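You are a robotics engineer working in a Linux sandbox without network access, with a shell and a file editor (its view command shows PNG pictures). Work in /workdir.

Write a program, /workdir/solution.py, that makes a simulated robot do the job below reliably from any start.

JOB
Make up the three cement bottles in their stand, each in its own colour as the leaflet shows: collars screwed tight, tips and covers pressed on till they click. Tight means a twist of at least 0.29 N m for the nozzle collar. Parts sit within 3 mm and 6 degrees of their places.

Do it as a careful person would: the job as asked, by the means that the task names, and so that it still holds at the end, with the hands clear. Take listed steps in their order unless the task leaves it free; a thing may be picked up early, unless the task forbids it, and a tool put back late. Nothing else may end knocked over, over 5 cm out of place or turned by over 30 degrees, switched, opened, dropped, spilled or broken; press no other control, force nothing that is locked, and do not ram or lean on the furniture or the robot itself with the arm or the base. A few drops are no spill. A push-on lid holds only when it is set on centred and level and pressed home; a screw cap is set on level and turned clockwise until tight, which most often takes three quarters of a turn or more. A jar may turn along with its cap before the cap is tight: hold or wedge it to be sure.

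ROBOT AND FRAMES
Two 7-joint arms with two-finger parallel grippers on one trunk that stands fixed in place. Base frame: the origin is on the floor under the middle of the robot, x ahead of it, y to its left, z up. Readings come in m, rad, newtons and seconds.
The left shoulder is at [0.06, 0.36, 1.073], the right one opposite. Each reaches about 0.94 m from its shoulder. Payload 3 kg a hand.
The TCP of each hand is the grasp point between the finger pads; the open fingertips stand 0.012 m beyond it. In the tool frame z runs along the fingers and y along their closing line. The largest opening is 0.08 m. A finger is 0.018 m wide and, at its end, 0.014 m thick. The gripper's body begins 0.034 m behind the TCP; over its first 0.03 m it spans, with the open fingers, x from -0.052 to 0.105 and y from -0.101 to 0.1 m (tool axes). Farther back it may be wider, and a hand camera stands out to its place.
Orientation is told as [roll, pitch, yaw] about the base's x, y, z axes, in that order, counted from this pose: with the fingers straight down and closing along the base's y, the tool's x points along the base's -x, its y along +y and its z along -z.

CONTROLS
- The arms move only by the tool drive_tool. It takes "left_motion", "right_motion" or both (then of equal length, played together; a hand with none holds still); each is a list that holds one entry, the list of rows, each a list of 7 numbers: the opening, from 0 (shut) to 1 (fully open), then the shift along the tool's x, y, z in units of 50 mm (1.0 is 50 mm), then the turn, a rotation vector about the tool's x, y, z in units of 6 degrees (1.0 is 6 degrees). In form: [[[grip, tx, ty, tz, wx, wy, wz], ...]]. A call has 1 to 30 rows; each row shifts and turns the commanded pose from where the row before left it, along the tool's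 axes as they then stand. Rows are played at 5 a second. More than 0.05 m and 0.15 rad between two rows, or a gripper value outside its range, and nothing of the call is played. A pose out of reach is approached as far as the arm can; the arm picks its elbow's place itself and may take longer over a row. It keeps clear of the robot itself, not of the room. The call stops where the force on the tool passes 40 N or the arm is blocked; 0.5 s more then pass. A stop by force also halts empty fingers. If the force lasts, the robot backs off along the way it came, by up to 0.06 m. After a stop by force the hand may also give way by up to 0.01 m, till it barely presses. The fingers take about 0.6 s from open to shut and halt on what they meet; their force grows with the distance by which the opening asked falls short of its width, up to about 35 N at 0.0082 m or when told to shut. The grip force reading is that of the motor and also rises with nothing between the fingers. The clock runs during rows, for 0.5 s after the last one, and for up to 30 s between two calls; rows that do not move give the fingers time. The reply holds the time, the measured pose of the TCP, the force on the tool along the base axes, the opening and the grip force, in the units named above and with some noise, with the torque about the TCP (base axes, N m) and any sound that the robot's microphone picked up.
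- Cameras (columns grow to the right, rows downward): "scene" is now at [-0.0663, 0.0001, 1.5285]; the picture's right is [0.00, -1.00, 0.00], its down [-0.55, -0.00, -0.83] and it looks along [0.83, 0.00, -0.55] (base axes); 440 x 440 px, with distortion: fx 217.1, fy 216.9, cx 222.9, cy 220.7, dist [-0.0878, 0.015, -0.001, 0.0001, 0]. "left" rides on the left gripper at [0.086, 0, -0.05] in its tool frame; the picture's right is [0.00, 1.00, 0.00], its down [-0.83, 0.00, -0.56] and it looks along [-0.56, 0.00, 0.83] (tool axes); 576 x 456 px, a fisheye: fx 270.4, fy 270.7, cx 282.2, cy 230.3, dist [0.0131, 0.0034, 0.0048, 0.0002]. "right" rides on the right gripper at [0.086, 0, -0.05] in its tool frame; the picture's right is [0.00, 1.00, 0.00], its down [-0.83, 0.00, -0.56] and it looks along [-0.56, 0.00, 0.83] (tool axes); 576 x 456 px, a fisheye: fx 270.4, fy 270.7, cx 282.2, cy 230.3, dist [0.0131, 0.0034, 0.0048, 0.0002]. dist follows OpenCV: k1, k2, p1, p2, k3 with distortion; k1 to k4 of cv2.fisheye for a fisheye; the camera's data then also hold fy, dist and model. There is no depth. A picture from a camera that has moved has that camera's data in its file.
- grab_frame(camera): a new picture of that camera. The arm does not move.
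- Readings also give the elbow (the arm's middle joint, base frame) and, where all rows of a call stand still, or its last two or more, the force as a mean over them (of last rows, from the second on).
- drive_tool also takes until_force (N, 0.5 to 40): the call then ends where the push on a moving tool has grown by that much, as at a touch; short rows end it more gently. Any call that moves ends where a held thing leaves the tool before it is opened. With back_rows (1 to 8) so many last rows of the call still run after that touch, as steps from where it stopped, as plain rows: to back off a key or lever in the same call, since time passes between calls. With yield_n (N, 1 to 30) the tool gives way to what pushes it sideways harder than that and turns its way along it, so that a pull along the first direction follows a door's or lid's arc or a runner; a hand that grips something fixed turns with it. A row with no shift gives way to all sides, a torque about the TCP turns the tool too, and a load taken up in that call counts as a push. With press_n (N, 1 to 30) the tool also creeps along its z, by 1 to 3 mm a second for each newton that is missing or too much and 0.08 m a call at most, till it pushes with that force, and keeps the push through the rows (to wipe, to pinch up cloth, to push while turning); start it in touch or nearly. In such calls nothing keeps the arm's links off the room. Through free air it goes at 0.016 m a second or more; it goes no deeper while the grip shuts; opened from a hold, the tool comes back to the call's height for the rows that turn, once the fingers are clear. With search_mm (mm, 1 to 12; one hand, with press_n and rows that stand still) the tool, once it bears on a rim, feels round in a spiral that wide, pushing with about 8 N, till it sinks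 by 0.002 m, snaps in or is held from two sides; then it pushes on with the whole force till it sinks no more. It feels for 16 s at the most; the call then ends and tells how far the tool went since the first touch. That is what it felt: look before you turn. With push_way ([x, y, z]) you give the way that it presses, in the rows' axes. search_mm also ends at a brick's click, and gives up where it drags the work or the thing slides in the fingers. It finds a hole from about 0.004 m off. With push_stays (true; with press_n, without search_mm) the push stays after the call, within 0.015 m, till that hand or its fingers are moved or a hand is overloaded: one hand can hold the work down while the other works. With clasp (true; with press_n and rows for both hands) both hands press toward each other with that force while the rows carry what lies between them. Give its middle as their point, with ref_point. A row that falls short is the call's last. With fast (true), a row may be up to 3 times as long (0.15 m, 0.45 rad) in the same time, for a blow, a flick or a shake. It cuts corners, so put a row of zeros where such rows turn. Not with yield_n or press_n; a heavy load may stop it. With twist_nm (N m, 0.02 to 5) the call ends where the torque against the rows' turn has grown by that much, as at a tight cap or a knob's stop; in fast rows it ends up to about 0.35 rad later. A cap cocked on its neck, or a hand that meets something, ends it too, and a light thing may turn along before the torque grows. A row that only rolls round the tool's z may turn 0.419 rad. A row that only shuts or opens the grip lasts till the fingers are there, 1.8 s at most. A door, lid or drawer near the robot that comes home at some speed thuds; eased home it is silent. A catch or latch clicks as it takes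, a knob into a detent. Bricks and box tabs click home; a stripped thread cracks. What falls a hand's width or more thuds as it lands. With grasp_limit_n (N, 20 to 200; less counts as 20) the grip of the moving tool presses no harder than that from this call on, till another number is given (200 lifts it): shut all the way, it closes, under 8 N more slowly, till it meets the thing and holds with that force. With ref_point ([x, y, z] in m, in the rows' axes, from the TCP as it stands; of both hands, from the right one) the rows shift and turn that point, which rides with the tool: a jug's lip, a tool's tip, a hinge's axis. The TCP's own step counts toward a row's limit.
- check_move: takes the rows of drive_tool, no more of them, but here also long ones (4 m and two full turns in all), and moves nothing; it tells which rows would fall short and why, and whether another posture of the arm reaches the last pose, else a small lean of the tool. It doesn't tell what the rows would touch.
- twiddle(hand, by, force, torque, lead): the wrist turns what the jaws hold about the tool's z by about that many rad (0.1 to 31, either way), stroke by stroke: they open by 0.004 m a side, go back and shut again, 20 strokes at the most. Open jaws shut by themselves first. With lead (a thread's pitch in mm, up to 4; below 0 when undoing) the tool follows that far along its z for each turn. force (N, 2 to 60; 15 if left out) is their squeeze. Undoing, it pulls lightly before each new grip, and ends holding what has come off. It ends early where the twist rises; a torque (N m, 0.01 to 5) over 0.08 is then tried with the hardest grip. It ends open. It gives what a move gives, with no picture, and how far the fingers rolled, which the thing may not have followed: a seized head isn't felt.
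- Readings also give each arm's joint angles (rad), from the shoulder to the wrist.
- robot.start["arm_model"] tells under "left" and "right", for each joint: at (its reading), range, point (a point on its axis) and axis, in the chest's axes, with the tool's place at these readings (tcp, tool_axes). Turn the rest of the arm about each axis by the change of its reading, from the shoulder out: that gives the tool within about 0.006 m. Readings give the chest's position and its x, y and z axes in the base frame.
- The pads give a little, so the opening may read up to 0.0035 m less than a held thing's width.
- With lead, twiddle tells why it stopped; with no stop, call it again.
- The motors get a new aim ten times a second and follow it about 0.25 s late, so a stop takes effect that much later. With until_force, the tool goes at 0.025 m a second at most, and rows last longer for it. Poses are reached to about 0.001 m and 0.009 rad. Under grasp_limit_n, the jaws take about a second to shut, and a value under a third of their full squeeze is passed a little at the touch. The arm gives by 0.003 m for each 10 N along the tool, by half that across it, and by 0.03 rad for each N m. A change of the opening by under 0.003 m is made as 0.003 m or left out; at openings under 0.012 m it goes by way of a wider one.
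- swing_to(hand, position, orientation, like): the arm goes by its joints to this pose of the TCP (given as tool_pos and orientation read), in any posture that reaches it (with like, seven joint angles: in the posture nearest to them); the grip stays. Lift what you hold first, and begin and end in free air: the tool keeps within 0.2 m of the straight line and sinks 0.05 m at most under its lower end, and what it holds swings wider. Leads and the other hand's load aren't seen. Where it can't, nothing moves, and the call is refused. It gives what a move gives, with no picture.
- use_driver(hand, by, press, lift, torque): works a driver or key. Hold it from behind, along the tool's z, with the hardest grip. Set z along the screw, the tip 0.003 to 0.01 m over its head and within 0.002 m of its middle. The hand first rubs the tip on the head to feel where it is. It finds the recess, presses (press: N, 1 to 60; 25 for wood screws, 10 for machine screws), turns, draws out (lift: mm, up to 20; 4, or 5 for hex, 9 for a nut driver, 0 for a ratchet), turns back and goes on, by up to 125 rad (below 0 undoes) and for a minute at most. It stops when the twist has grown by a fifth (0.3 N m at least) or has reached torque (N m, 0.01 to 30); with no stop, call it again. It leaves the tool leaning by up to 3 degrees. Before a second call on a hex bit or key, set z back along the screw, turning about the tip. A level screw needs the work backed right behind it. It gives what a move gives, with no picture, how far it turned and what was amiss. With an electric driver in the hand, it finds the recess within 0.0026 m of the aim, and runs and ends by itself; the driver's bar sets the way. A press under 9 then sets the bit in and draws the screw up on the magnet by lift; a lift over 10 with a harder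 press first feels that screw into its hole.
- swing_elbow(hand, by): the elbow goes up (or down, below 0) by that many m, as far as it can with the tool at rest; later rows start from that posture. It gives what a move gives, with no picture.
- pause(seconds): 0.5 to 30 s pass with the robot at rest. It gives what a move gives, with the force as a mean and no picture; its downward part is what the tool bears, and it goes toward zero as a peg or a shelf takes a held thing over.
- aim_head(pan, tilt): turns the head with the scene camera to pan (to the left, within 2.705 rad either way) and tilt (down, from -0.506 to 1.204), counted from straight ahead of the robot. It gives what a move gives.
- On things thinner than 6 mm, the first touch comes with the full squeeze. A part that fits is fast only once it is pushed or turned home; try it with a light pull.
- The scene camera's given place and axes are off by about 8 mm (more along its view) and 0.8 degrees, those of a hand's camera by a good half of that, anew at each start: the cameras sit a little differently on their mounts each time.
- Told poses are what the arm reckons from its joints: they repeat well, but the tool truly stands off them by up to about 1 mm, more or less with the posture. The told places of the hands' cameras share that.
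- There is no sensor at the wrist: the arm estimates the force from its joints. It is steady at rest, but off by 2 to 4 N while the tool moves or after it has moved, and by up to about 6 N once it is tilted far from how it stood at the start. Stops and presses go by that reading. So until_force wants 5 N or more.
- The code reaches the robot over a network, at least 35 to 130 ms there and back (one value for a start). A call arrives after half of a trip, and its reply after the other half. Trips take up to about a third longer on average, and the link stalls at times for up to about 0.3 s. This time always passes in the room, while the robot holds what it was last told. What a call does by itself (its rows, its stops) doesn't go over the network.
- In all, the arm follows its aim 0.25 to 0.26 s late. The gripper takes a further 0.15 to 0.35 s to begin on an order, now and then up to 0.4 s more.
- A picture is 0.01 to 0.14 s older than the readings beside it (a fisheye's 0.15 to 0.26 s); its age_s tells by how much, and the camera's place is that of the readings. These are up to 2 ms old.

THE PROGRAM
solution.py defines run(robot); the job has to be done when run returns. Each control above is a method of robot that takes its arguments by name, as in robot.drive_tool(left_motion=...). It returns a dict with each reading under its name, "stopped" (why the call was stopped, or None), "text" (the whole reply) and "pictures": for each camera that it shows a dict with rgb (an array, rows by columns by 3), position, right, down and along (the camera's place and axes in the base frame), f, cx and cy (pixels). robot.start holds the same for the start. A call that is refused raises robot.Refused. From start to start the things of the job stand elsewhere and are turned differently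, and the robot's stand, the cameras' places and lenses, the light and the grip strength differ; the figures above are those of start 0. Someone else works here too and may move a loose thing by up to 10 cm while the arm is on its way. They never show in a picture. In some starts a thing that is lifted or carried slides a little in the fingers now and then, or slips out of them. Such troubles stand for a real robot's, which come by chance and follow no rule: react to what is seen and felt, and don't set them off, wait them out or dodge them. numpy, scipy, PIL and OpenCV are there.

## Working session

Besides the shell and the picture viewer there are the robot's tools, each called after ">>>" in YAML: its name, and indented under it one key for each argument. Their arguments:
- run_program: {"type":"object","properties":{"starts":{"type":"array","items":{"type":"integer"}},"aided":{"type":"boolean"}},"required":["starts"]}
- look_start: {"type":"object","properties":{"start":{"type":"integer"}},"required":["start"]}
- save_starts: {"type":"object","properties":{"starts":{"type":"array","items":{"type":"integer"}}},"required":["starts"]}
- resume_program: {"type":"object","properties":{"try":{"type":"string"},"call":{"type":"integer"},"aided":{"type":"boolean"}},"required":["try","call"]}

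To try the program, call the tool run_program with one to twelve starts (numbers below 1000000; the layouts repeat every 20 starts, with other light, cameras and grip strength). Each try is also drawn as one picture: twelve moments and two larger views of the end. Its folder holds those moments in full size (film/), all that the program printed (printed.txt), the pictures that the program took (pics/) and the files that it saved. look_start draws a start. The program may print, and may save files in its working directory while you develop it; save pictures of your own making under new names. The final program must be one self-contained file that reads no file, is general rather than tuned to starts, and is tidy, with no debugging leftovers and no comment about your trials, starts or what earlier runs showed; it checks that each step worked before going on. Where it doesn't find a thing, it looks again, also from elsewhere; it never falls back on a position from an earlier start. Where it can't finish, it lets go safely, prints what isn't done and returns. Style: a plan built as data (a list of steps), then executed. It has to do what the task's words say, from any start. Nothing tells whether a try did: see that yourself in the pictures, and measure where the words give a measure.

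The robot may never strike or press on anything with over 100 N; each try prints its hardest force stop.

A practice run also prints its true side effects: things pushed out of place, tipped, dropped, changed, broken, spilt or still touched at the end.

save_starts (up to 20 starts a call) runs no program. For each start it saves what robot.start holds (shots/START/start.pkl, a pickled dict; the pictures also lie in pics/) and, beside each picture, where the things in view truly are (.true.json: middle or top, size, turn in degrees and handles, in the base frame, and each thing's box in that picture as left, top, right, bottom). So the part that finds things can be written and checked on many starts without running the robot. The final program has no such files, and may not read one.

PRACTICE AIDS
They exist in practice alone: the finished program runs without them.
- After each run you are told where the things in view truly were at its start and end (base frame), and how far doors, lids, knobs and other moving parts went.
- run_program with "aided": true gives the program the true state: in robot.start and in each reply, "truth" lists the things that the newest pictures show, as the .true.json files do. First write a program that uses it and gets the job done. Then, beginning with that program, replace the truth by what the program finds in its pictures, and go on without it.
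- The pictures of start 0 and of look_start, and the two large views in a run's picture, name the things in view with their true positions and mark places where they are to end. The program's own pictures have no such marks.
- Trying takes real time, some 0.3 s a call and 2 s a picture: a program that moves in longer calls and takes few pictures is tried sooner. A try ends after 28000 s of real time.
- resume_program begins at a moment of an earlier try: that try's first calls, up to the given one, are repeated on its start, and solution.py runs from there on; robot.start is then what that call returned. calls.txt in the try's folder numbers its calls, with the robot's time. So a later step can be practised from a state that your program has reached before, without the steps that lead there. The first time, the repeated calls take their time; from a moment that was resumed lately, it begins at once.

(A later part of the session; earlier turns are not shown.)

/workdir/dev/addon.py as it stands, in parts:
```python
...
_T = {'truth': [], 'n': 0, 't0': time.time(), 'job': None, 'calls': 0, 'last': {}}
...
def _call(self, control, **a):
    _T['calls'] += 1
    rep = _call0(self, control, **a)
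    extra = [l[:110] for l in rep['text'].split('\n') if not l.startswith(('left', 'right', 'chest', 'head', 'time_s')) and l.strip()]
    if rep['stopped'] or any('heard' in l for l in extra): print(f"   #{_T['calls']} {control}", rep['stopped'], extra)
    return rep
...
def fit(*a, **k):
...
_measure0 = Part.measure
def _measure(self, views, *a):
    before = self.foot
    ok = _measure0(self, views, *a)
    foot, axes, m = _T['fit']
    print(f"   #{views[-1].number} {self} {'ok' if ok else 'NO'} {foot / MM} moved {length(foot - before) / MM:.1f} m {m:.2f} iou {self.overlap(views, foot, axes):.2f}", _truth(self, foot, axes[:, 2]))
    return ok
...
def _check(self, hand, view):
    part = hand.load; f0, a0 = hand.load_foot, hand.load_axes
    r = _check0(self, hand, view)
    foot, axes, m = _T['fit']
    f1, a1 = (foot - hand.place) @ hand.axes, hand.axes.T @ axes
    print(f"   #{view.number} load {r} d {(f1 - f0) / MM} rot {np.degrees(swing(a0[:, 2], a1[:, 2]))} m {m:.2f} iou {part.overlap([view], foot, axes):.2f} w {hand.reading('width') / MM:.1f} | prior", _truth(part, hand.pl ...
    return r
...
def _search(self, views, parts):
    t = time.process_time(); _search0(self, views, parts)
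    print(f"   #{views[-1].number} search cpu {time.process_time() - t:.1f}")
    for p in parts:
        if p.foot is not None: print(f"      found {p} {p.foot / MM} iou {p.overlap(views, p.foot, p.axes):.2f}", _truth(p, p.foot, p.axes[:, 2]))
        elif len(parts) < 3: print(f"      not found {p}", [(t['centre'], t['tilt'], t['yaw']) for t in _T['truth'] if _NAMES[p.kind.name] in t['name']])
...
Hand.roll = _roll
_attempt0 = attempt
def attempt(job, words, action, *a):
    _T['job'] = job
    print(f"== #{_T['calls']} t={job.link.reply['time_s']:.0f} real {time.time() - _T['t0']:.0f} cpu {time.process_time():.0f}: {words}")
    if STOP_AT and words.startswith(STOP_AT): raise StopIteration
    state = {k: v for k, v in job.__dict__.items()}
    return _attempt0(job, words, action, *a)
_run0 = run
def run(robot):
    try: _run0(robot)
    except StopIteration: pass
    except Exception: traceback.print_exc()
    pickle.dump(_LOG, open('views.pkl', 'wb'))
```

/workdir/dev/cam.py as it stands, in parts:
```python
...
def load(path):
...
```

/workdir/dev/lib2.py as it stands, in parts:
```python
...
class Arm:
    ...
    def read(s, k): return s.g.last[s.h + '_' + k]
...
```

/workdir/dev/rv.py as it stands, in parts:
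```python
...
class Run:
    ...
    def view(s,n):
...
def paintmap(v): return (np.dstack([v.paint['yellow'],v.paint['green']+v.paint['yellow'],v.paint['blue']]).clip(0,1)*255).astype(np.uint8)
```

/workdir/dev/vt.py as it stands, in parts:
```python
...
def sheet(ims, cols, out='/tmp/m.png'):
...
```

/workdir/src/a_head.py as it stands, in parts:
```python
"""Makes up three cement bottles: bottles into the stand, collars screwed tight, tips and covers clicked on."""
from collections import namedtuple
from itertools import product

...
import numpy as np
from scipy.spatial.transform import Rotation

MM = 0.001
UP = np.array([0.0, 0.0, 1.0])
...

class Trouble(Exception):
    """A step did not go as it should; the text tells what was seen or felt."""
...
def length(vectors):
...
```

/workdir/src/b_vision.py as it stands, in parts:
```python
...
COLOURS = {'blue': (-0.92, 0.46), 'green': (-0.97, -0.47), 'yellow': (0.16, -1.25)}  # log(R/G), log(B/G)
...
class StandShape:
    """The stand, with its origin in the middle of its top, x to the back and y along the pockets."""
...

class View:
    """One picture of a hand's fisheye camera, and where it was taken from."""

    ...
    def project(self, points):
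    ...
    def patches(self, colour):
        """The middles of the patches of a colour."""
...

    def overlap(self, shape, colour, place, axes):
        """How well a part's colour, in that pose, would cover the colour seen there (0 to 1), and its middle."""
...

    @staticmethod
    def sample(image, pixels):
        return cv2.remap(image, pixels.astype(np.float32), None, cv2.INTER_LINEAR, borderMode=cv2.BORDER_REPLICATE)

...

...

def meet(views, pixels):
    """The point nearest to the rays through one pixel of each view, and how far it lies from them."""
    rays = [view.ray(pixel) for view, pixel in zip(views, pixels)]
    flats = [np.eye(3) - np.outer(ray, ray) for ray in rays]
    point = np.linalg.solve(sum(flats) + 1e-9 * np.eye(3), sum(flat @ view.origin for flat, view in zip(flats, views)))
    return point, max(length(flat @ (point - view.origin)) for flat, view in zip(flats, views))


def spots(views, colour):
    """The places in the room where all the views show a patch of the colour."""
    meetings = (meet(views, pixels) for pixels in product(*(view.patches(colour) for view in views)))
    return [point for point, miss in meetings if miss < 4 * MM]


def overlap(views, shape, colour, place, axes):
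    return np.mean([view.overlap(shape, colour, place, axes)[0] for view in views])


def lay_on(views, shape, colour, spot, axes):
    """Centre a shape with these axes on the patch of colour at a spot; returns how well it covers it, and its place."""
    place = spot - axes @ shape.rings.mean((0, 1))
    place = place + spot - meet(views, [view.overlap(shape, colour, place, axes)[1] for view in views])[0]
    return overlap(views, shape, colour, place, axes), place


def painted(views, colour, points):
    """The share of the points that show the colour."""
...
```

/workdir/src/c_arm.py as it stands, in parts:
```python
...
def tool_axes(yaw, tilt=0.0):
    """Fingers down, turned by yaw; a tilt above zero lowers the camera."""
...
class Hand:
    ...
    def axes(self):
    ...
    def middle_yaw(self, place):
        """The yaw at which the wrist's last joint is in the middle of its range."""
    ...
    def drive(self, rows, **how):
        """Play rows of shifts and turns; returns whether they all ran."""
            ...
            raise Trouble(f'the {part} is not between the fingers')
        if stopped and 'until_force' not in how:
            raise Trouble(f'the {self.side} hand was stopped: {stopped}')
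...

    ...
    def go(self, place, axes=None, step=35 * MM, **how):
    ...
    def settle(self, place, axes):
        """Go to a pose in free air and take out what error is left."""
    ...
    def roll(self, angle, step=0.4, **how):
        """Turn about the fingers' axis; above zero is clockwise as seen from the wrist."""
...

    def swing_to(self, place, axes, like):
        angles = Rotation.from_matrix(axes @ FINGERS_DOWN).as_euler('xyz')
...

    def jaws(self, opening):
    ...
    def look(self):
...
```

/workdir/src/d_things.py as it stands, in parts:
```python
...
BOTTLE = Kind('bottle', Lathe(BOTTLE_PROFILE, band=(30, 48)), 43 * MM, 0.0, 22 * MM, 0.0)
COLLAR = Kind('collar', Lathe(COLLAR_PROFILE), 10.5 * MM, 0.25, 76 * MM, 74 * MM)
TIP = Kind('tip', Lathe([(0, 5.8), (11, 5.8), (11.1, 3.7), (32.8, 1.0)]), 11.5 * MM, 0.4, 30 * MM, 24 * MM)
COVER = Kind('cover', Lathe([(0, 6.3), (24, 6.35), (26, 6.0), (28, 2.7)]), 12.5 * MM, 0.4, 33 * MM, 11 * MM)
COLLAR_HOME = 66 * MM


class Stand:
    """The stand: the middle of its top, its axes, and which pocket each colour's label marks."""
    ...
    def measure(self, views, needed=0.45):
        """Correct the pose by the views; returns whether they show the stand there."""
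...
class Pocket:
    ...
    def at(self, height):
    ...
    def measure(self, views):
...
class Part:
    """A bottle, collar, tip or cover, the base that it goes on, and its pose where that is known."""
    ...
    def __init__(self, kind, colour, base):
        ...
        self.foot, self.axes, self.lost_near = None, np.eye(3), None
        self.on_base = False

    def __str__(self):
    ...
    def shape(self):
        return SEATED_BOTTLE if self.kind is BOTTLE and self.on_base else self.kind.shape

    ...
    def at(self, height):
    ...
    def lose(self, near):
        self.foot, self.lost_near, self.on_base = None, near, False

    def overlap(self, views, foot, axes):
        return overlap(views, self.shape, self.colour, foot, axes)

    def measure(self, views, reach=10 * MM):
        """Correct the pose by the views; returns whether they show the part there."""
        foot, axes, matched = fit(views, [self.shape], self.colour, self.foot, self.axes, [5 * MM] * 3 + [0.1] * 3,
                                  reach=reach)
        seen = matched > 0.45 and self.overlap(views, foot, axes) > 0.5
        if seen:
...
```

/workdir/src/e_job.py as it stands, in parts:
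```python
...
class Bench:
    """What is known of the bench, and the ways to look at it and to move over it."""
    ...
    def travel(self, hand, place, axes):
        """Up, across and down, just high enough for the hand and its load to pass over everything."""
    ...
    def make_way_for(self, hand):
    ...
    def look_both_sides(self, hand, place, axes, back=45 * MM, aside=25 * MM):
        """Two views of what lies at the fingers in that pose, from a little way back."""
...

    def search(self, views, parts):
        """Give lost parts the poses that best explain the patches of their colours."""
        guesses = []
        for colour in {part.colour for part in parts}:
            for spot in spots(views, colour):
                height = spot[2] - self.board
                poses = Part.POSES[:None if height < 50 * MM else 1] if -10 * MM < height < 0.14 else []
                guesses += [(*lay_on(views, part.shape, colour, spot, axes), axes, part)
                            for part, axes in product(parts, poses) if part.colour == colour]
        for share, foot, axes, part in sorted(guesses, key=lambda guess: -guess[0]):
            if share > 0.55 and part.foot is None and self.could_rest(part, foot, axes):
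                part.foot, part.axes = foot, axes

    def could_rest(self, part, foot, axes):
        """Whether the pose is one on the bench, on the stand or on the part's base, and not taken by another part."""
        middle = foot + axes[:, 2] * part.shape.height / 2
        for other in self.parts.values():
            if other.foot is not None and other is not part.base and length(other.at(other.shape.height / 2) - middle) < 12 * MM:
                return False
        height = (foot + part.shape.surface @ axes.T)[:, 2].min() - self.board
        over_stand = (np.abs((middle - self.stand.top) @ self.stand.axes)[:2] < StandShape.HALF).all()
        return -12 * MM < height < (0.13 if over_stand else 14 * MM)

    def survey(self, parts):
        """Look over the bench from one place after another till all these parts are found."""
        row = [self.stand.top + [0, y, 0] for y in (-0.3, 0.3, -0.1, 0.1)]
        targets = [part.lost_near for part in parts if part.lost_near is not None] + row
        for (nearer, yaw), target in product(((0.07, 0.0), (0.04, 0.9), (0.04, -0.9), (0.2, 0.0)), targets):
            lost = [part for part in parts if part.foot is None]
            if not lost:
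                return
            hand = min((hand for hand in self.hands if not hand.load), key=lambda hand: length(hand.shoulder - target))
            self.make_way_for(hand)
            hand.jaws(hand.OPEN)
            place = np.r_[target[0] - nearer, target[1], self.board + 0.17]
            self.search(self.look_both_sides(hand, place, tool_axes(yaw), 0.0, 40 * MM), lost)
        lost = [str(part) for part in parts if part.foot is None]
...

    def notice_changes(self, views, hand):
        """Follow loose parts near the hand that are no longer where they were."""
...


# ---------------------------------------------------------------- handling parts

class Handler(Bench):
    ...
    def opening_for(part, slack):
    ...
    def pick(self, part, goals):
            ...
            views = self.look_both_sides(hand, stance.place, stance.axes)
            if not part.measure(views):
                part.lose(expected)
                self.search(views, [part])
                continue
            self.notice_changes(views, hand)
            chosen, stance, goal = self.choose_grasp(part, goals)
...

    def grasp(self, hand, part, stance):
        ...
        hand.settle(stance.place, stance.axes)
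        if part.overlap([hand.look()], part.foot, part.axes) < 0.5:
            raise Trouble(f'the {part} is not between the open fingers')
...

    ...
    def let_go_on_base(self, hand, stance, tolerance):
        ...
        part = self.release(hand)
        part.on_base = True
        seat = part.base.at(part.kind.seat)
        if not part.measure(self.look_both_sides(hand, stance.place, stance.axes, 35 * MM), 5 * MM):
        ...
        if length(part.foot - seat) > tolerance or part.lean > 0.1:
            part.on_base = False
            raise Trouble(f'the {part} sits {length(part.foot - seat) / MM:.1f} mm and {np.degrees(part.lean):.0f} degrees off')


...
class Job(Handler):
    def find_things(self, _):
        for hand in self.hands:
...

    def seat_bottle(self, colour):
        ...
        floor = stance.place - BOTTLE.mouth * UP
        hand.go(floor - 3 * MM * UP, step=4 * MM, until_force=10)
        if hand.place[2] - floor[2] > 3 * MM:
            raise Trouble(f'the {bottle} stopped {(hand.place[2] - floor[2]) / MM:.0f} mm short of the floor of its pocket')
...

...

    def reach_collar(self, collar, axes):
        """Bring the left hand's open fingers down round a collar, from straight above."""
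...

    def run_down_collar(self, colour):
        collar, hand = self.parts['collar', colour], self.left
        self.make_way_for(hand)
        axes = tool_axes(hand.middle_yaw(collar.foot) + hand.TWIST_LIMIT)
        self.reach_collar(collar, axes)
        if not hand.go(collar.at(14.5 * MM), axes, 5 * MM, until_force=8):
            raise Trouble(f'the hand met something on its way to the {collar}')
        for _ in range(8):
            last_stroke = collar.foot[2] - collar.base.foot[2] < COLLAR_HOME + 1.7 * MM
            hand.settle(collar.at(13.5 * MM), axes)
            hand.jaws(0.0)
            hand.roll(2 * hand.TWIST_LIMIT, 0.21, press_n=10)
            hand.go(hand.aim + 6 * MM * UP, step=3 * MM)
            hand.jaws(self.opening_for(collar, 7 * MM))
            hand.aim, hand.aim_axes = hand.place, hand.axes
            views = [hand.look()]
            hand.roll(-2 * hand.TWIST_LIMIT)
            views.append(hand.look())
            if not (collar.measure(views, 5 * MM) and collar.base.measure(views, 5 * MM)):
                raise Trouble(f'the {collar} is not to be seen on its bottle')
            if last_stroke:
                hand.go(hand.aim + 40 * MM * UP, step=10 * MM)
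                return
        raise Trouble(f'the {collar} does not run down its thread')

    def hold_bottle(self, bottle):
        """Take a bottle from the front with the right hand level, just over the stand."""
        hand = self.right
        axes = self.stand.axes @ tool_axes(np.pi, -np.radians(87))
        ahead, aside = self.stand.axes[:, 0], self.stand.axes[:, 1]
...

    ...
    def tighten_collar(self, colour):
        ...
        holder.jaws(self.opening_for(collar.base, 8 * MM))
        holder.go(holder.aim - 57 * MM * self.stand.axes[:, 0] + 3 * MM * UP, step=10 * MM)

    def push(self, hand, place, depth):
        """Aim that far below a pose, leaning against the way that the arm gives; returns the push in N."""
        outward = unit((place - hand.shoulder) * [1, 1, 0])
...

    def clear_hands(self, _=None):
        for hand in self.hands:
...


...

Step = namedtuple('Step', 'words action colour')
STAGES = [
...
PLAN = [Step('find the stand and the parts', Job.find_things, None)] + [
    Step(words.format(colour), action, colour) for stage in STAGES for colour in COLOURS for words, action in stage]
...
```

View /tmp/m.png

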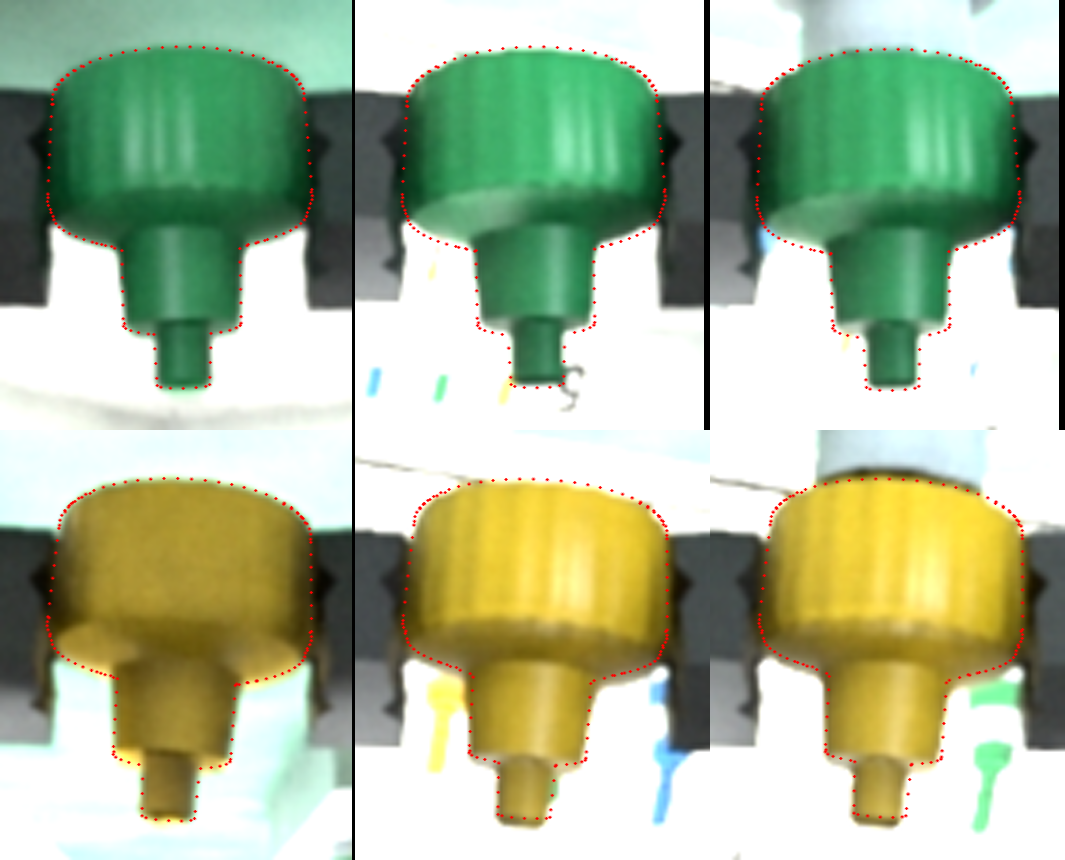

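```bash
cd /workdir; python3 - <<'E'
s=open('dev/addon.py').read()
s=s.replace("""    state = {k: v for k, v in job.__dict__.items()}
""","""    _STATES.append((words, _T['calls'], _state(job)))
""")
s=s.replace("_attempt0 = attempt\n","""_STATES = []
def _state(job):
    import copy
    return copy.deepcopy(dict(stand=job.stand and dict(job.stand.__dict__),
        parts={k: {a: b for a, b in p.__dict__.items() if a not in ('kind', 'base')} for k, p in job.parts.items()},
        hands=[{a: (b and (b.kind.name, b.colour)) if a == 'load' else b for a, b in h.__dict__.items() if a != 'link'} for h in job.hands]))
if RESUME:
    import base64
    _words, _T['calls'], _S = pickle.loads(base64.b64decode(RESUME))
    PLAN[:] = PLAN[[s.words for s in PLAN].index(_words):]
    _init0 = Bench.__init__
    def _init(self, robot):
        _init0(self, robot)
        self.stand = Stand(_S['stand']['top'], 0.0); self.stand.__dict__.update(_S['stand'])
        for colour in COLOURS:
            base = Pocket(self.stand, colour)
            for kind in (BOTTLE, COLLAR, TIP, COVER):
                base = self.parts[kind.name, colour] = Part(kind, colour, base)
                base.__dict__.update(_S['parts'][kind.name, colour])
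        for h, d in zip(self.hands, _S['hands']):
            h.__dict__.update(d); h.load = h.load and self.parts[h.load]
    Bench.__init__ = _init
_attempt0 = attempt
""")
s=s.replace("    pickle.dump(_LOG, open('views.pkl', 'wb'))","    pickle.dump(_LOG, open('views.pkl', 'wb')); pickle.dump(_STATES, open('states.pkl', 'wb'))")
s=s.replace("""print(f"   #{_T['calls']} {control}", rep['stopped'], extra)""","""print(f"   #{_T['calls']} {control}", (rep['stopped'] or '')[:90], [l for l in extra if not l.startswith('stopped')])
    elif 'search_mm' in a: print(f"   #{_T['calls']} search", rep['text'].split('time_s')[0][:400], extra)""")
open('dev/addon.py','w').write(s)
E
cat > build.sh <<'E'
#!/bin/bash
# build.sh final | build.sh dev ["stop words"] [run-folder "resume words"]
cd /workdir
cat src/a_head.py src/b_vision.py src/c_arm.py src/d_things.py src/e_job.py > solution.py
if [ "$1" = dev ]; then
  printf '\nSTOP_AT = "%s"\n' "$2" >> solution.py
  python3 - "$3" "$4" >> solution.py <<'P'
import sys, pickle, base64, glob
if sys.argv[1]:
    st=[s for s in pickle.load(open(glob.glob(f'/workdir/runs/{sys.argv[1]}*')[0]+'/states.pkl','rb')) if s[0].startswith(sys.argv[2])][0]
    print('RESUME =', repr(base64.b64encode(pickle.dumps(st)).decode())); print('resume at call', st[1], st[0], file=sys.stderr)
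else: print('RESUME = None')
P
  cat dev/addon.py >> solution.py
fi
python3 -c "import ast;ast.parse(open('solution.py').read())" && wc -l solution.py
E
cat > /tmp/a.py <<'E'
exec(open('/workdir/dev/rv.py').read())
r=Run('027')
print(list(r.log)[:20])
ims=[]
for n in (18,21,36,39):
    v=r.view(n); im=v.rgb.astype(np.uint8)[60:300,100:480]; pm=paintmap(v)[60:300,100:480]
    ims+=[cv2.resize(np.hstack([im,pm]),None,fx=1.8,fy=1.8,interpolation=cv2.INTER_NEAREST)]
sheet(ims[:3],1)
E
python3 /tmp/a.py
```

```text
[3, 6, 9, 12, 18, 21, 27, 30, 36, 39, 45, 48, 54, 57, 63, 66, 72, 75, 82, 85]
```

View /tmp/m.png

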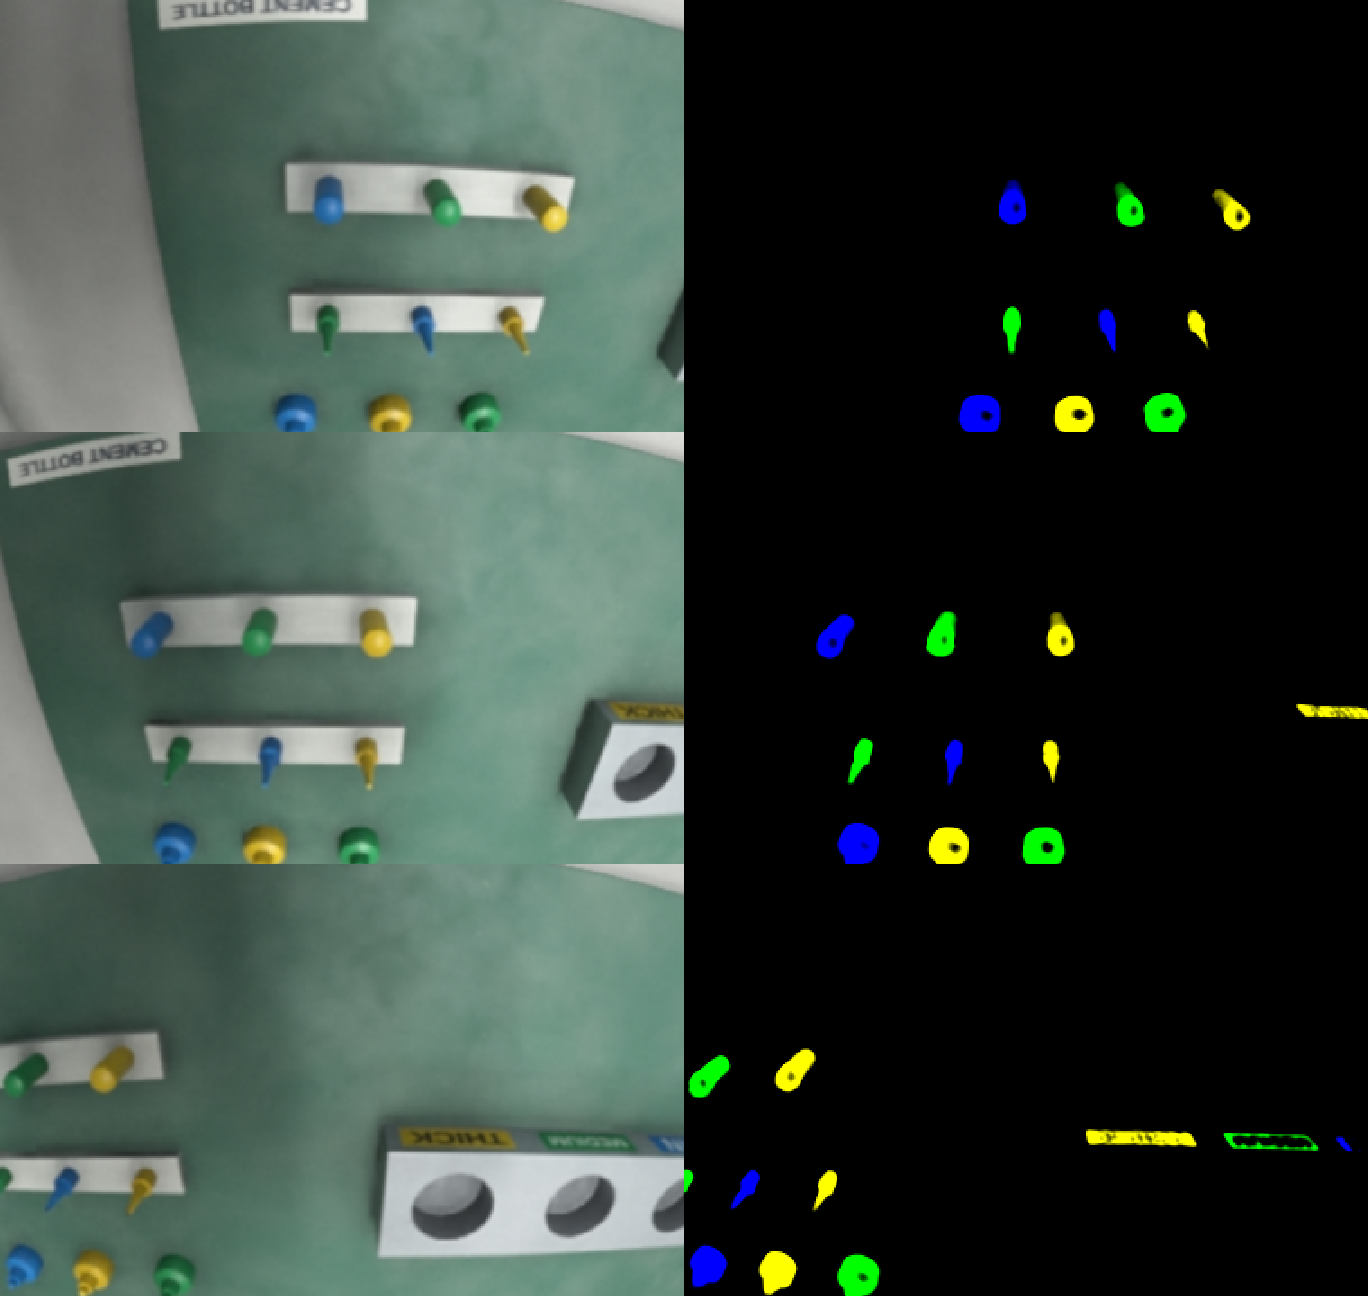

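```bash
cd /workdir; python3 - <<'E'
import re
s=open('src/b_vision.py').read()
a=s.index('    def overlap(self, shape'); b=s.index('    @staticmethod\n    def sample')
s=s[:a]+'''    def match(self, shape, colour, place, axes):
        """How a part in that pose would agree with the colour seen there."""
        rings = place + shape.rings @ axes.T
        pixels = self.project(rings)
        low = np.maximum(pixels.min((0, 1)).astype(int) - 5, 0)
        high = np.maximum(pixels.max((0, 1)).astype(int) + 6, 0)
        seen = self.paint[colour][low[1]:high[1], low[0]:high[0]]
        mask = np.zeros(seen.shape, np.uint8)
        for k in np.argsort(-length((rings[1:] + rings[:-1]).mean(1) / 2 - self.origin)) if seen.size else ():
            hull = cv2.convexHull(((pixels[k:k + 2] - low) * 16).reshape(-1, 2).astype(np.int32))
            cv2.fillConvexPoly(mask, hull, int(shape.painted[k]), shift=4)
        if not mask.any():
            return Match(0.0, 0.0, pixels.mean((0, 1)))
        seen = cv2.dilate(seen, cv2.getStructuringElement(cv2.MORPH_CROSS, (3, 3)))
        common = np.minimum(seen, mask).sum()
        return Match(common / mask.sum(), common / np.maximum(seen, mask).sum(), low + np.argwhere(mask).mean(0)[::-1])

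    def frames(self, point):
        """Whether a point lies well inside the picture."""
        return (np.abs(self.project(point) - self.centre) < (210, 190)).all()

'''+s[b:]
s=s.replace('''class View:
''','''# shown: share of a part's coloured area that shows its colour; overlap: the same, less what shows outside it.
Match = namedtuple('Match', 'shown overlap middle')


class View:
''')
a=s.index('\n\n\n\ndef meet'); s=s[:a]+'\n\n\ndef meet'+s[a+len('\n\n\n\ndef meet'):]
a=s.index('def overlap(views'); b=s.index('def painted(views')
s=s[:a]+'''def lay_on(views, shape, colour, spot, axes):
    """Centre a shape with these axes on the patch of colour at a spot; returns how well they overlap, and its place."""
    place = spot - axes @ shape.rings.mean((0, 1))
    place = place + spot - meet(views, [view.match(shape, colour, place, axes).middle for view in views])[0]
    return np.mean([view.match(shape, colour, place, axes).overlap for view in views]), place


'''+s[b:]
s=s.replace('''    """The places in the room where all the views show a patch of the colour."""
    meetings = (meet(views, pixels) for pixels in product(*(view.patches(colour) for view in views)))
    return [point for point, miss in meetings if miss < 4 * MM]''','''    """The places ahead of the cameras where all the views show a patch of the colour."""
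    meetings = (meet(views, pixels) for pixels in product(*(view.patches(colour) for view in views)))
    return [point for point, miss in meetings if miss < 4 * MM and 0.03 < (point - views[0].origin) @ views[0].axes[:, 2] < 0.5]''')
open('src/b_vision.py','w').write(s)

s=open('src/d_things.py').read()
s=s.replace('''    def overlap(self, views, foot, axes):
        return overlap(views, self.shape, self.colour, foot, axes)
''','''    def shown(self, views, foot, axes):
        return np.mean([view.match(self.shape, self.colour, foot, axes).shown for view in views])
''').replace("matched > 0.45 and self.overlap(views, foot, axes) > 0.5","matched > 0.4 and self.shown(views, foot, axes) > 0.55")
open('src/d_things.py','w').write(s)
s=open('dev/addon.py').read()
s=s.replace('self.overlap(','self.shown(').replace('part.overlap(','part.shown(').replace("iou {p.overlap(views, p.foot, p.axes):.2f}","iou {np.mean([v.match(p.shape, p.colour, p.foot, p.axes).overlap for v in views]):.2f}").replace("iou {self.shown","sh {self.shown").replace("iou {part.shown","sh {part.shown")
open('dev/addon.py','w').write(s)
E
cat > /tmp/a.py <<'E'
exec(open('/workdir/dev/rv.py').read())
r=Run('027')
for a,b in ((18,21),(27,30),(36,39),(45,48),(72,75)):
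    views=[r.view(a),r.view(b)]
    print(a)
    for col in COLOURS:
        for sp in spots(views,col):
            if not 0.715<sp[2]<0.87: continue
            out=[]
            for k in (BOTTLE,COLLAR,TIP,COVER):
                sc=[lay_on(views,k.shape,col,sp,ax)[0] for ax in Part.POSES]
                out.append(f'{k.name} {sc[0]:.2f}/{max(sc[1:]):.2f}')
            print('  ',col,sp/MM,out)
E
python3 /tmp/a.py
```

```text
18
   blue [ 680.05 -284.6   752.84] ['bottle 0.20/0.30', 'collar 0.33/0.36', 'tip 0.68/0.54', 'cover 0.76/0.52']
   blue [ 749.   -235.07  747.57] ['bottle 0.18/0.24', 'collar 0.25/0.28', 'tip 0.73/0.54', 'cover 0.51/0.45']
   blue [ 827.77 -304.98  737.32] ['bottle 0.41/0.59', 'collar 0.92/0.87', 'tip 0.36/0.40', 'cover 0.51/0.55']
   green [ 679.29 -234.63  756.8 ] ['bottle 0.18/0.28', 'collar 0.30/0.33', 'tip 0.69/0.52', 'cover 0.70/0.49']
   green [ 749.24 -284.95  747.58] ['bottle 0.20/0.28', 'collar 0.30/0.33', 'tip 0.81/0.60', 'cover 0.58/0.53']
   green [ 828.48 -185.72  737.02] ['bottle 0.40/0.58', 'collar 0.90/0.85', 'tip 0.35/0.37', 'cover 0.49/0.53']
   yellow [ 680.02 -184.89  755.07] ['bottle 0.17/0.25', 'collar 0.27/0.30', 'tip 0.64/0.50', 'cover 0.62/0.46']
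   yellow [721.91 -21.8  740.34] ['bottle 0.17/0.39', 'collar 0.26/0.30', 'tip 0.25/0.46', 'cover 0.29/0.43']
   yellow [ 749.33 -185.34  745.82] ['bottle 0.19/0.22', 'collar 0.23/0.27', 'tip 0.66/0.52', 'cover 0.46/0.42']
   yellow [ 829.29 -245.57  735.58] ['bottle 0.40/0.56', 'collar 0.91/0.87', 'tip 0.39/0.39', 'cover 0.54/0.54']
   yellow [ 994.42 -120.99  780.39] ['bottle 0.17/0.22', 'collar 0.20/0.22', 'tip 0.39/0.66', 'cover 0.32/0.47']
27
   blue [718.56 385.86 738.74] ['bottle 0.62/0.43', 'collar 0.38/0.42', 'tip 0.38/0.47', 'cover 0.32/0.55']
   green [809.96 330.73 750.12] ['bottle 0.82/0.48', 'collar 0.45/0.51', 'tip 0.38/0.50', 'cover 0.35/0.58']
   yellow [807.53 434.79 752.74] ['bottle 0.81/0.49', 'collar 0.43/0.50', 'tip 0.33/0.53', 'cover 0.32/0.62']
36
   blue [ 678.06 -282.62  753.05] ['bottle 0.24/0.43', 'collar 0.47/0.48', 'tip 0.63/0.65', 'cover 0.83/0.75']
   blue [ 747.08 -232.59  750.18] ['bottle 0.15/0.29', 'collar 0.31/0.34', 'tip 0.76/0.66', 'cover 0.54/0.57']
   blue [ 826.73 -303.39  738.02] ['bottle 0.44/0.58', 'collar 0.91/0.85', 'tip 0.38/0.38', 'cover 0.55/0.52']
   blue [988.73 -29.09 780.24] ['bottle 0.18/0.24', 'collar 0.20/0.23', 'tip 0.38/0.68', 'cover 0.33/0.48']
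   green [ 678.95 -233.87  751.61] ['bottle 0.23/0.43', 'collar 0.46/0.48', 'tip 0.65/0.69', 'cover 0.85/0.80']
   green [708.38  35.88 763.26] ['bottle 0.21/0.28', 'collar 0.23/0.26', 'tip 0.26/0.41', 'cover 0.23/0.39']
   green [ 746.62 -281.44  751.37] ['bottle 0.21/0.34', 'collar 0.35/0.36', 'tip 0.81/0.68', 'cover 0.59/0.64']
   green [805.61 321.47 762.  ] ['bottle 0.92/0.37', 'collar 0.46/0.55', 'tip 0.23/0.44', 'cover 0.27/0.58']
   green [ 827.8  -184.74  736.75] ['bottle 0.42/0.59', 'collar 0.91/0.85', 'tip 0.36/0.39', 'cover 0.51/0.54']
   green [979.41  73.51 775.77] ['bottle 0.14/0.23', 'collar 0.19/0.20', 'tip 0.22/0.46', 'cover 0.21/0.39']
   green [990.22 -74.65 780.31] ['bottle 0.20/0.26', 'collar 0.22/0.26', 'tip 0.38/0.72', 'cover 0.38/0.53']
   yellow [ 679.41 -184.96  750.2 ] ['bottle 0.22/0.37', 'collar 0.42/0.45', 'tip 0.66/0.67', 'cover 0.82/0.71']
   yellow [722.41 -20.35 738.21] ['bottle 0.40/0.41', 'collar 0.31/0.36', 'tip 0.33/0.52', 'cover 0.29/0.53']
   yellow [ 748.53 -184.68  746.41] ['bottle 0.14/0.27', 'collar 0.28/0.32', 'tip 0.73/0.65', 'cover 0.53/0.52']
   yellow [ 826.75 -243.87  737.48] ['bottle 0.43/0.58', 'collar 0.92/0.88', 'tip 0.41/0.40', 'cover 0.57/0.55']
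   yellow [ 994.05 -120.46  779.94] ['bottle 0.18/0.22', 'collar 0.20/0.23', 'tip 0.38/0.66', 'cover 0.33/0.48']
45
   blue [711.82 373.54 763.71] ['bottle 0.91/0.47', 'collar 0.44/0.51', 'tip 0.24/0.51', 'cover 0.27/0.62']
   blue [720.65 154.02 741.22] ['bottle 0.26/0.22', 'collar 0.21/0.25', 'tip 0.45/0.43', 'cover 0.31/0.35']
   blue [721.52 105.66 741.01] ['bottle 0.17/0.15', 'collar 0.16/0.19', 'tip 0.37/0.35', 'cover 0.27/0.28']
   blue [674.66 139.95 819.67] ['bottle 0.07/0.08', 'collar 0.08/0.09', 'tip 0.19/0.19', 'cover 0.14/0.14']
   blue [ 847.58 -329.46  722.05] ['bottle 0.53/0.58', 'collar 0.86/0.88', 'tip 0.40/0.41', 'cover 0.54/0.57']
   green [ 833.79 -185.39  734.3 ] ['bottle 0.45/0.58', 'collar 0.87/0.83', 'tip 0.38/0.36', 'cover 0.51/0.52']
   green [804.18 327.39 758.46] ['bottle 0.90/0.47', 'collar 0.45/0.52', 'tip 0.27/0.48', 'cover 0.28/0.59']
   yellow [724.29 -19.87 737.6 ] ['bottle 0.18/0.44', 'collar 0.29/0.33', 'tip 0.27/0.48', 'cover 0.29/0.49']
   yellow [ 755.43 -189.09  740.5 ] ['bottle 0.17/0.24', 'collar 0.24/0.27', 'tip 0.55/0.65', 'cover 0.41/0.50']
   yellow [ 833.95 -245.11  734.72] ['bottle 0.46/0.57', 'collar 0.86/0.84', 'tip 0.45/0.41', 'cover 0.61/0.55']
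   yellow [803.06 428.69 762.12] ['bottle 0.80/0.42', 'collar 0.45/0.55', 'tip 0.24/0.51', 'cover 0.27/0.67']
72
   blue [ 747.39 -231.93  751.53] ['bottle 0.20/0.23', 'collar 0.26/0.29', 'tip 0.75/0.59', 'cover 0.51/0.46']
   blue [ 722.61 -183.02  847.4 ] ['bottle 0.05/0.07', 'collar 0.05/0.06', 'tip 0.14/0.15', 'cover 0.10/0.09']
   green [ 827.84 -184.56  737.22] ['bottle 0.35/0.56', 'collar 0.89/0.86', 'tip 0.31/0.41', 'cover 0.44/0.57']
   green [991.96 -74.14 780.07] ['bottle 0.24/0.27', 'collar 0.25/0.29', 'tip 0.43/0.71', 'cover 0.42/0.56']
   green [809.09 327.03 759.57] ['bottle 0.90/0.34', 'collar 0.47/0.57', 'tip 0.29/0.42', 'cover 0.32/0.56']
   green [994.13  76.76 795.17] ['bottle 0.13/0.20', 'collar 0.18/0.19', 'tip 0.32/0.55', 'cover 0.27/0.39']
   yellow [ 680.09 -184.59  751.3 ] ['bottle 0.23/0.45', 'collar 0.31/0.39', 'tip 0.74/0.58', 'cover 0.71/0.53']
   yellow [ 748.02 -183.74  748.68] ['bottle 0.19/0.20', 'collar 0.23/0.27', 'tip 0.77/0.55', 'cover 0.52/0.40']
   yellow [ 720.89 -157.71  852.15] ['bottle 0.15/0.13', 'collar 0.13/0.15', 'tip 0.35/0.35', 'cover 0.25/0.25']
   yellow [ 827.13 -243.51  738.04] ['bottle 0.39/0.56', 'collar 0.94/0.91', 'tip 0.38/0.42', 'cover 0.53/0.58']
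   yellow [ 993.73 -119.79  780.5 ] ['bottle 0.21/0.24', 'collar 0.22/0.26', 'tip 0.42/0.70', 'cover 0.38/0.51']
   yellow [795.83 390.81 774.93] ['bottle 0.54/0.31', 'collar 0.47/0.54', 'tip 0.30/0.62', 'cover 0.34/0.74']
```

```bash
cd /workdir; python3 - <<'E'
s=open('src/a_head.py').read()
s=s.replace("from collections import namedtuple","from collections import Counter, namedtuple").replace("from scipy.spatial","from scipy.optimize import linear_sum_assignment\nfrom scipy.spatial")
open('src/a_head.py','w').write(s)

s=open('src/c_arm.py').read()
s=s.replace("if stopped and 'until_force' not in how:","if stopped and not ('until_force' in how or 'search_mm' in how):")
s=s.replace('''    def swing_to(self''','''    def feel_in(self, force):
        """Push the load straight down, feeling round for the way in."""
        self.drive([np.zeros(6)] * 2, press_n=force, search_mm=4, push_way=(-UP @ self.axes).tolist())

    def swing_to(self''')
open('src/c_arm.py','w').write(s)

s=open('src/d_things.py').read()
s=s.replace("COLLAR_HOME = 66 * MM\n","COLLAR_HOME = 66 * MM\nLOOSE, ON_BASE, RUN_DOWN, TIGHT = range(4)\n")
s=s.replace("        self.on_base = False\n","        self.state = LOOSE\n").replace("self.kind is BOTTLE and self.on_base","self.kind is BOTTLE and self.state != LOOSE")
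s=s.replace("self.foot, self.lost_near, self.on_base = None, near, False","self.foot, self.lost_near, self.state = None, near, LOOSE")
s=s.replace('''    def measure(self, views, reach=10 * MM):
        """Correct the pose by the views; returns whether they show the part there."""
        foot, axes, matched = fit(views, [self.shape], self.colour, self.foot, self.axes, [5 * MM] * 3 + [0.1] * 3,
                                  reach=reach)
        seen = matched > 0.4 and''','''    def measure(self, views, reach=10 * MM, needed=0.35):
        """Correct the pose by the views; returns whether they show the part there."""
        foot, axes, matched = fit(views, [self.shape], self.colour, self.foot, self.axes, [5 * MM] * 3 + [0.1] * 3,
                                  reach=reach)
        seen = matched > needed and''')
open('src/d_things.py','w').write(s)

s=open('src/e_job.py').read()
a=s.index('    def search(self'); b=s.index('    def survey(self')
s=s[:a]+'''    def search(self, views, parts):
        """Give lost parts the poses that best explain the patches of their colours."""
        for colour in COLOURS:
            wanted = [part for part in parts if part.colour == colour]
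            places = [spot for spot in spots(views, colour) if -10 * MM < spot[2] - self.board < 0.14] if wanted else []
            guesses = [[self.guess(views, part, spot) for spot in places] for part in wanted]
            shares = np.reshape([guess[0] for row in guesses for guess in row], (len(wanted), len(places)))
            for row, column in zip(*linear_sum_assignment(np.maximum(shares, 0.5), maximize=True)):
                share, foot, axes = guesses[row][column]
                if share > 0.56 and self.could_rest(wanted[row], foot, axes):
                    wanted[row].foot, wanted[row].axes = foot, axes

    def guess(self, views, part, spot):
        """The likeliest pose of a part at a spot, standing or lying: its share of overlap, its foot and its axes."""
        guesses = [(0.0, spot, np.eye(3))]
        for axes in Part.POSES[:None if spot[2] - self.board < 50 * MM else 1]:
            share, foot = lay_on(views, part.shape, part.colour, spot, axes)
            if share > 0.5 and self.could_rest(part, foot, axes):
                guesses.append((share + 0.03 * axes[2, 2], foot, axes))
        return max(guesses, key=lambda guess: guess[0])

    def could_rest(self, part, foot, axes):
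        """Whether the pose is one on the bench or over the stand, and not taken by another part."""
        middle = foot + axes[:, 2] * part.shape.height / 2
        for other in self.parts.values():
            if other.foot is not None and other is not part.base:
                if length(other.at(other.shape.height / 2) - middle) < 12 * MM:
                    return False
        height = (foot + part.shape.surface @ axes.T)[:, 2].min() - self.board
        if (np.abs((middle - self.stand.top) @ self.stand.axes)[:2] < StandShape.HALF + 3 * MM).all():
            return height > (0 if part.kind is BOTTLE else 20 * MM)
        return abs(height) < 14 * MM

'''+s[b:]
s=s.replace("((0.07, 0.0), (0.04, 0.9), (0.04, -0.9), (0.2, 0.0))","((0.12, 0.0), (0.04, 0.9), (0.04, -0.9), (0.2, 0.0))").replace("self.board + 0.17]\n            self.search(self.look_both_sides(hand, place, tool_axes(yaw)","self.board + 0.17]\n            self.search(self.look_both_sides(hand, place, tool_axes(yaw, 0.1)")
a=s.index('    def notice_changes'); b=s.index('# ---------------------------------------------------------------- handling')
s=s[:a]+'''    def notice_changes(self, views):
        """Follow loose parts that the views show to be no longer where they were."""
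        for part in self.parts.values():
            if part.state == LOOSE and part.foot is not None and all(view.frames(part.foot) for view in views):
                if part.shown(views, part.foot, part.axes) < 0.2:
                    before, part.foot = part.foot, None
                    self.search(views, [part])
                    if part.foot is None:
                        part.foot = before


'''+s[b:]
s=s.replace("self.notice_changes(views, hand)","self.notice_changes(views)")
s=s.replace("            if not part.measure(views):\n                part.lose(expected)","            if not part.measure(views, needed=0.5):\n                part.lose(expected)")
s=s.replace("part.overlap([hand.look()], part.foot, part.axes) < 0.5","part.shown([hand.look()], part.foot, part.axes) < 0.35")
s=s.replace("        part.on_base = True\n","        part.state = ON_BASE\n").replace("            part.on_base = False\n","            part.state = LOOSE\n")
s=s.replace('''        hand.go(floor - 3 * MM * UP, step=4 * MM, until_force=10)
''','''        hand.go(floor - 3 * MM * UP, step=4 * MM, until_force=8)
        if hand.place[2] - floor[2] > 3 * MM:
            hand.feel_in(12)
''')
a=s.index('    def reach_collar'); b=s.index('    def hold_bottle')
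s=s[:a]+'''    def run_down_collar(self, colour):
        """Turn a collar stroke by stroke till it sinks no further."""
        collar, hand = self.parts['collar', colour], self.left
        axes = tool_axes(hand.middle_yaw(collar.foot) + hand.TWIST_LIMIT)
        self.make_way_for(hand)
        hand.jaws(self.opening_for(collar, 7 * MM))
        if not collar.measure(self.look_both_sides(hand, collar.at(13.5 * MM), axes)):
            raise Trouble(f'the {collar} is not to be seen on its bottle')
        self.travel(hand, collar.at(13.5 * MM) + 35 * MM * UP, axes)
        if not hand.go(collar.at(14.5 * MM), axes, 5 * MM, until_force=8):
            raise Trouble(f'the hand met something on its way to the {collar}')
        for _ in range(8):
            before = collar.foot[2]
            hand.settle(collar.at(13.5 * MM), axes)
            hand.jaws(0.0)
            hand.roll(2 * hand.TWIST_LIMIT, 0.21, press_n=10)
            hand.go(hand.aim + 6 * MM * UP, step=3 * MM)
            hand.jaws(self.opening_for(collar, 7 * MM))
            views = [hand.look()]
            hand.roll(-2 * hand.TWIST_LIMIT)
            if not collar.measure(views + [hand.look()], 5 * MM):
                raise Trouble(f'the {collar} is not to be seen on its bottle')
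            if before - collar.foot[2] < 1.3 * MM and collar.foot[2] < collar.base.at(COLLAR_HOME + 3 * MM)[2]:
                hand.go(hand.aim + 40 * MM * UP, step=10 * MM)
                collar.state = RUN_DOWN
                return
        raise Trouble(f'the {collar} does not run down its thread')

'''+s[b:]
s=s.replace('''        holder.go(holder.aim - 57 * MM * self.stand.axes[:, 0] + 3 * MM * UP, step=10 * MM)
''','''        holder.go(holder.aim - 57 * MM * self.stand.axes[:, 0] + 3 * MM * UP, step=10 * MM)
        collar.base.measure([holder.look()])
        collar.state = TIGHT
''')
a=s.index("Step = namedtuple")
s=s[:a]+'''Step = namedtuple('Step', 'words action part state')
STAGES = [
    [('stand the {} bottle in its pocket', Job.seat_bottle, 'bottle', ON_BASE)],
    [('set the {} collar on its bottle', Job.set_collar, 'collar', ON_BASE),
     ('screw the {} collar down', Job.run_down_collar, 'collar', RUN_DOWN)],
    [('tighten the {} collar', Job.tighten_collar, 'collar', TIGHT)],
    [('press the {} tip on', Job.fit_tip, 'tip', ON_BASE)],
    [('press the {} cover on', Job.fit_cover, 'cover', ON_BASE)],
]
PLAN = [Step(words.format(colour), action, (name, colour), state)
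        for stage in STAGES for colour in COLOURS for words, action, name, state in stage]
TRIES = 6


def attempt(job, words, action, *arguments):
    """Try an action, and back off if there is trouble; returns whether it worked."""
    try:
        action(job, *arguments)
        return True
    except Trouble as trouble:
        print(f'{words}: {trouble}')
    if action is not Job.back_off:
        attempt(job, 'back off', Job.back_off)
    return False


def open_steps(job):
    return [step for step in PLAN if step.part not in job.parts or job.parts[step.part].state < step.state]


def next_step(job, tries):
    """The first open step that is still worth trying and waits for no other on its bottle."""
    firsts = {step.part[1]: step for step in reversed(open_steps(job))}
    return next((step for step in PLAN if step in firsts.values() and tries[step] < TRIES), None)


def run(robot):
    job, tries = Job(robot), Counter()
    if any(attempt(job, 'find the stand and the parts', Job.find_things) for _ in range(3)):
        while step := next_step(job, tries):
            tries[step] += 1
            if not attempt(job, step.words, step.action, step.part[1]) and tries[step] == TRIES:
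                attempt(job, 'clear the hands', Job.clear_hands)
        any(attempt(job, 'clear the hands', Job.clear_hands) for _ in range(3))
    undone = [step.words for step in open_steps(job)]
    print('Not done: ' + '; '.join(undone) if undone else 'All three bottles are made up.')
'''
s=s.replace("def find_things(self, _):","def find_things(self):").replace("def clear_hands(self, _=None):","def clear_hands(self):")
open('src/e_job.py','w').write(s)

s=open('dev/addon.py').read()
s=s.replace("    PLAN[:] = PLAN[[s.words for s in PLAN].index(_words):]\n","    Job.find_things = lambda self: None\n")
s=s.replace("def _measure(self, views, *a):","def _measure(self, views, *a, **k):").replace("ok = _measure0(self, views, *a)","ok = _measure0(self, views, *a, **k)")
open('dev/addon.py','w').write(s)
E
python3 --version; ./build.sh dev "press the blue tip"
```

```text
Python 3.13.15
1308 solution.py
```

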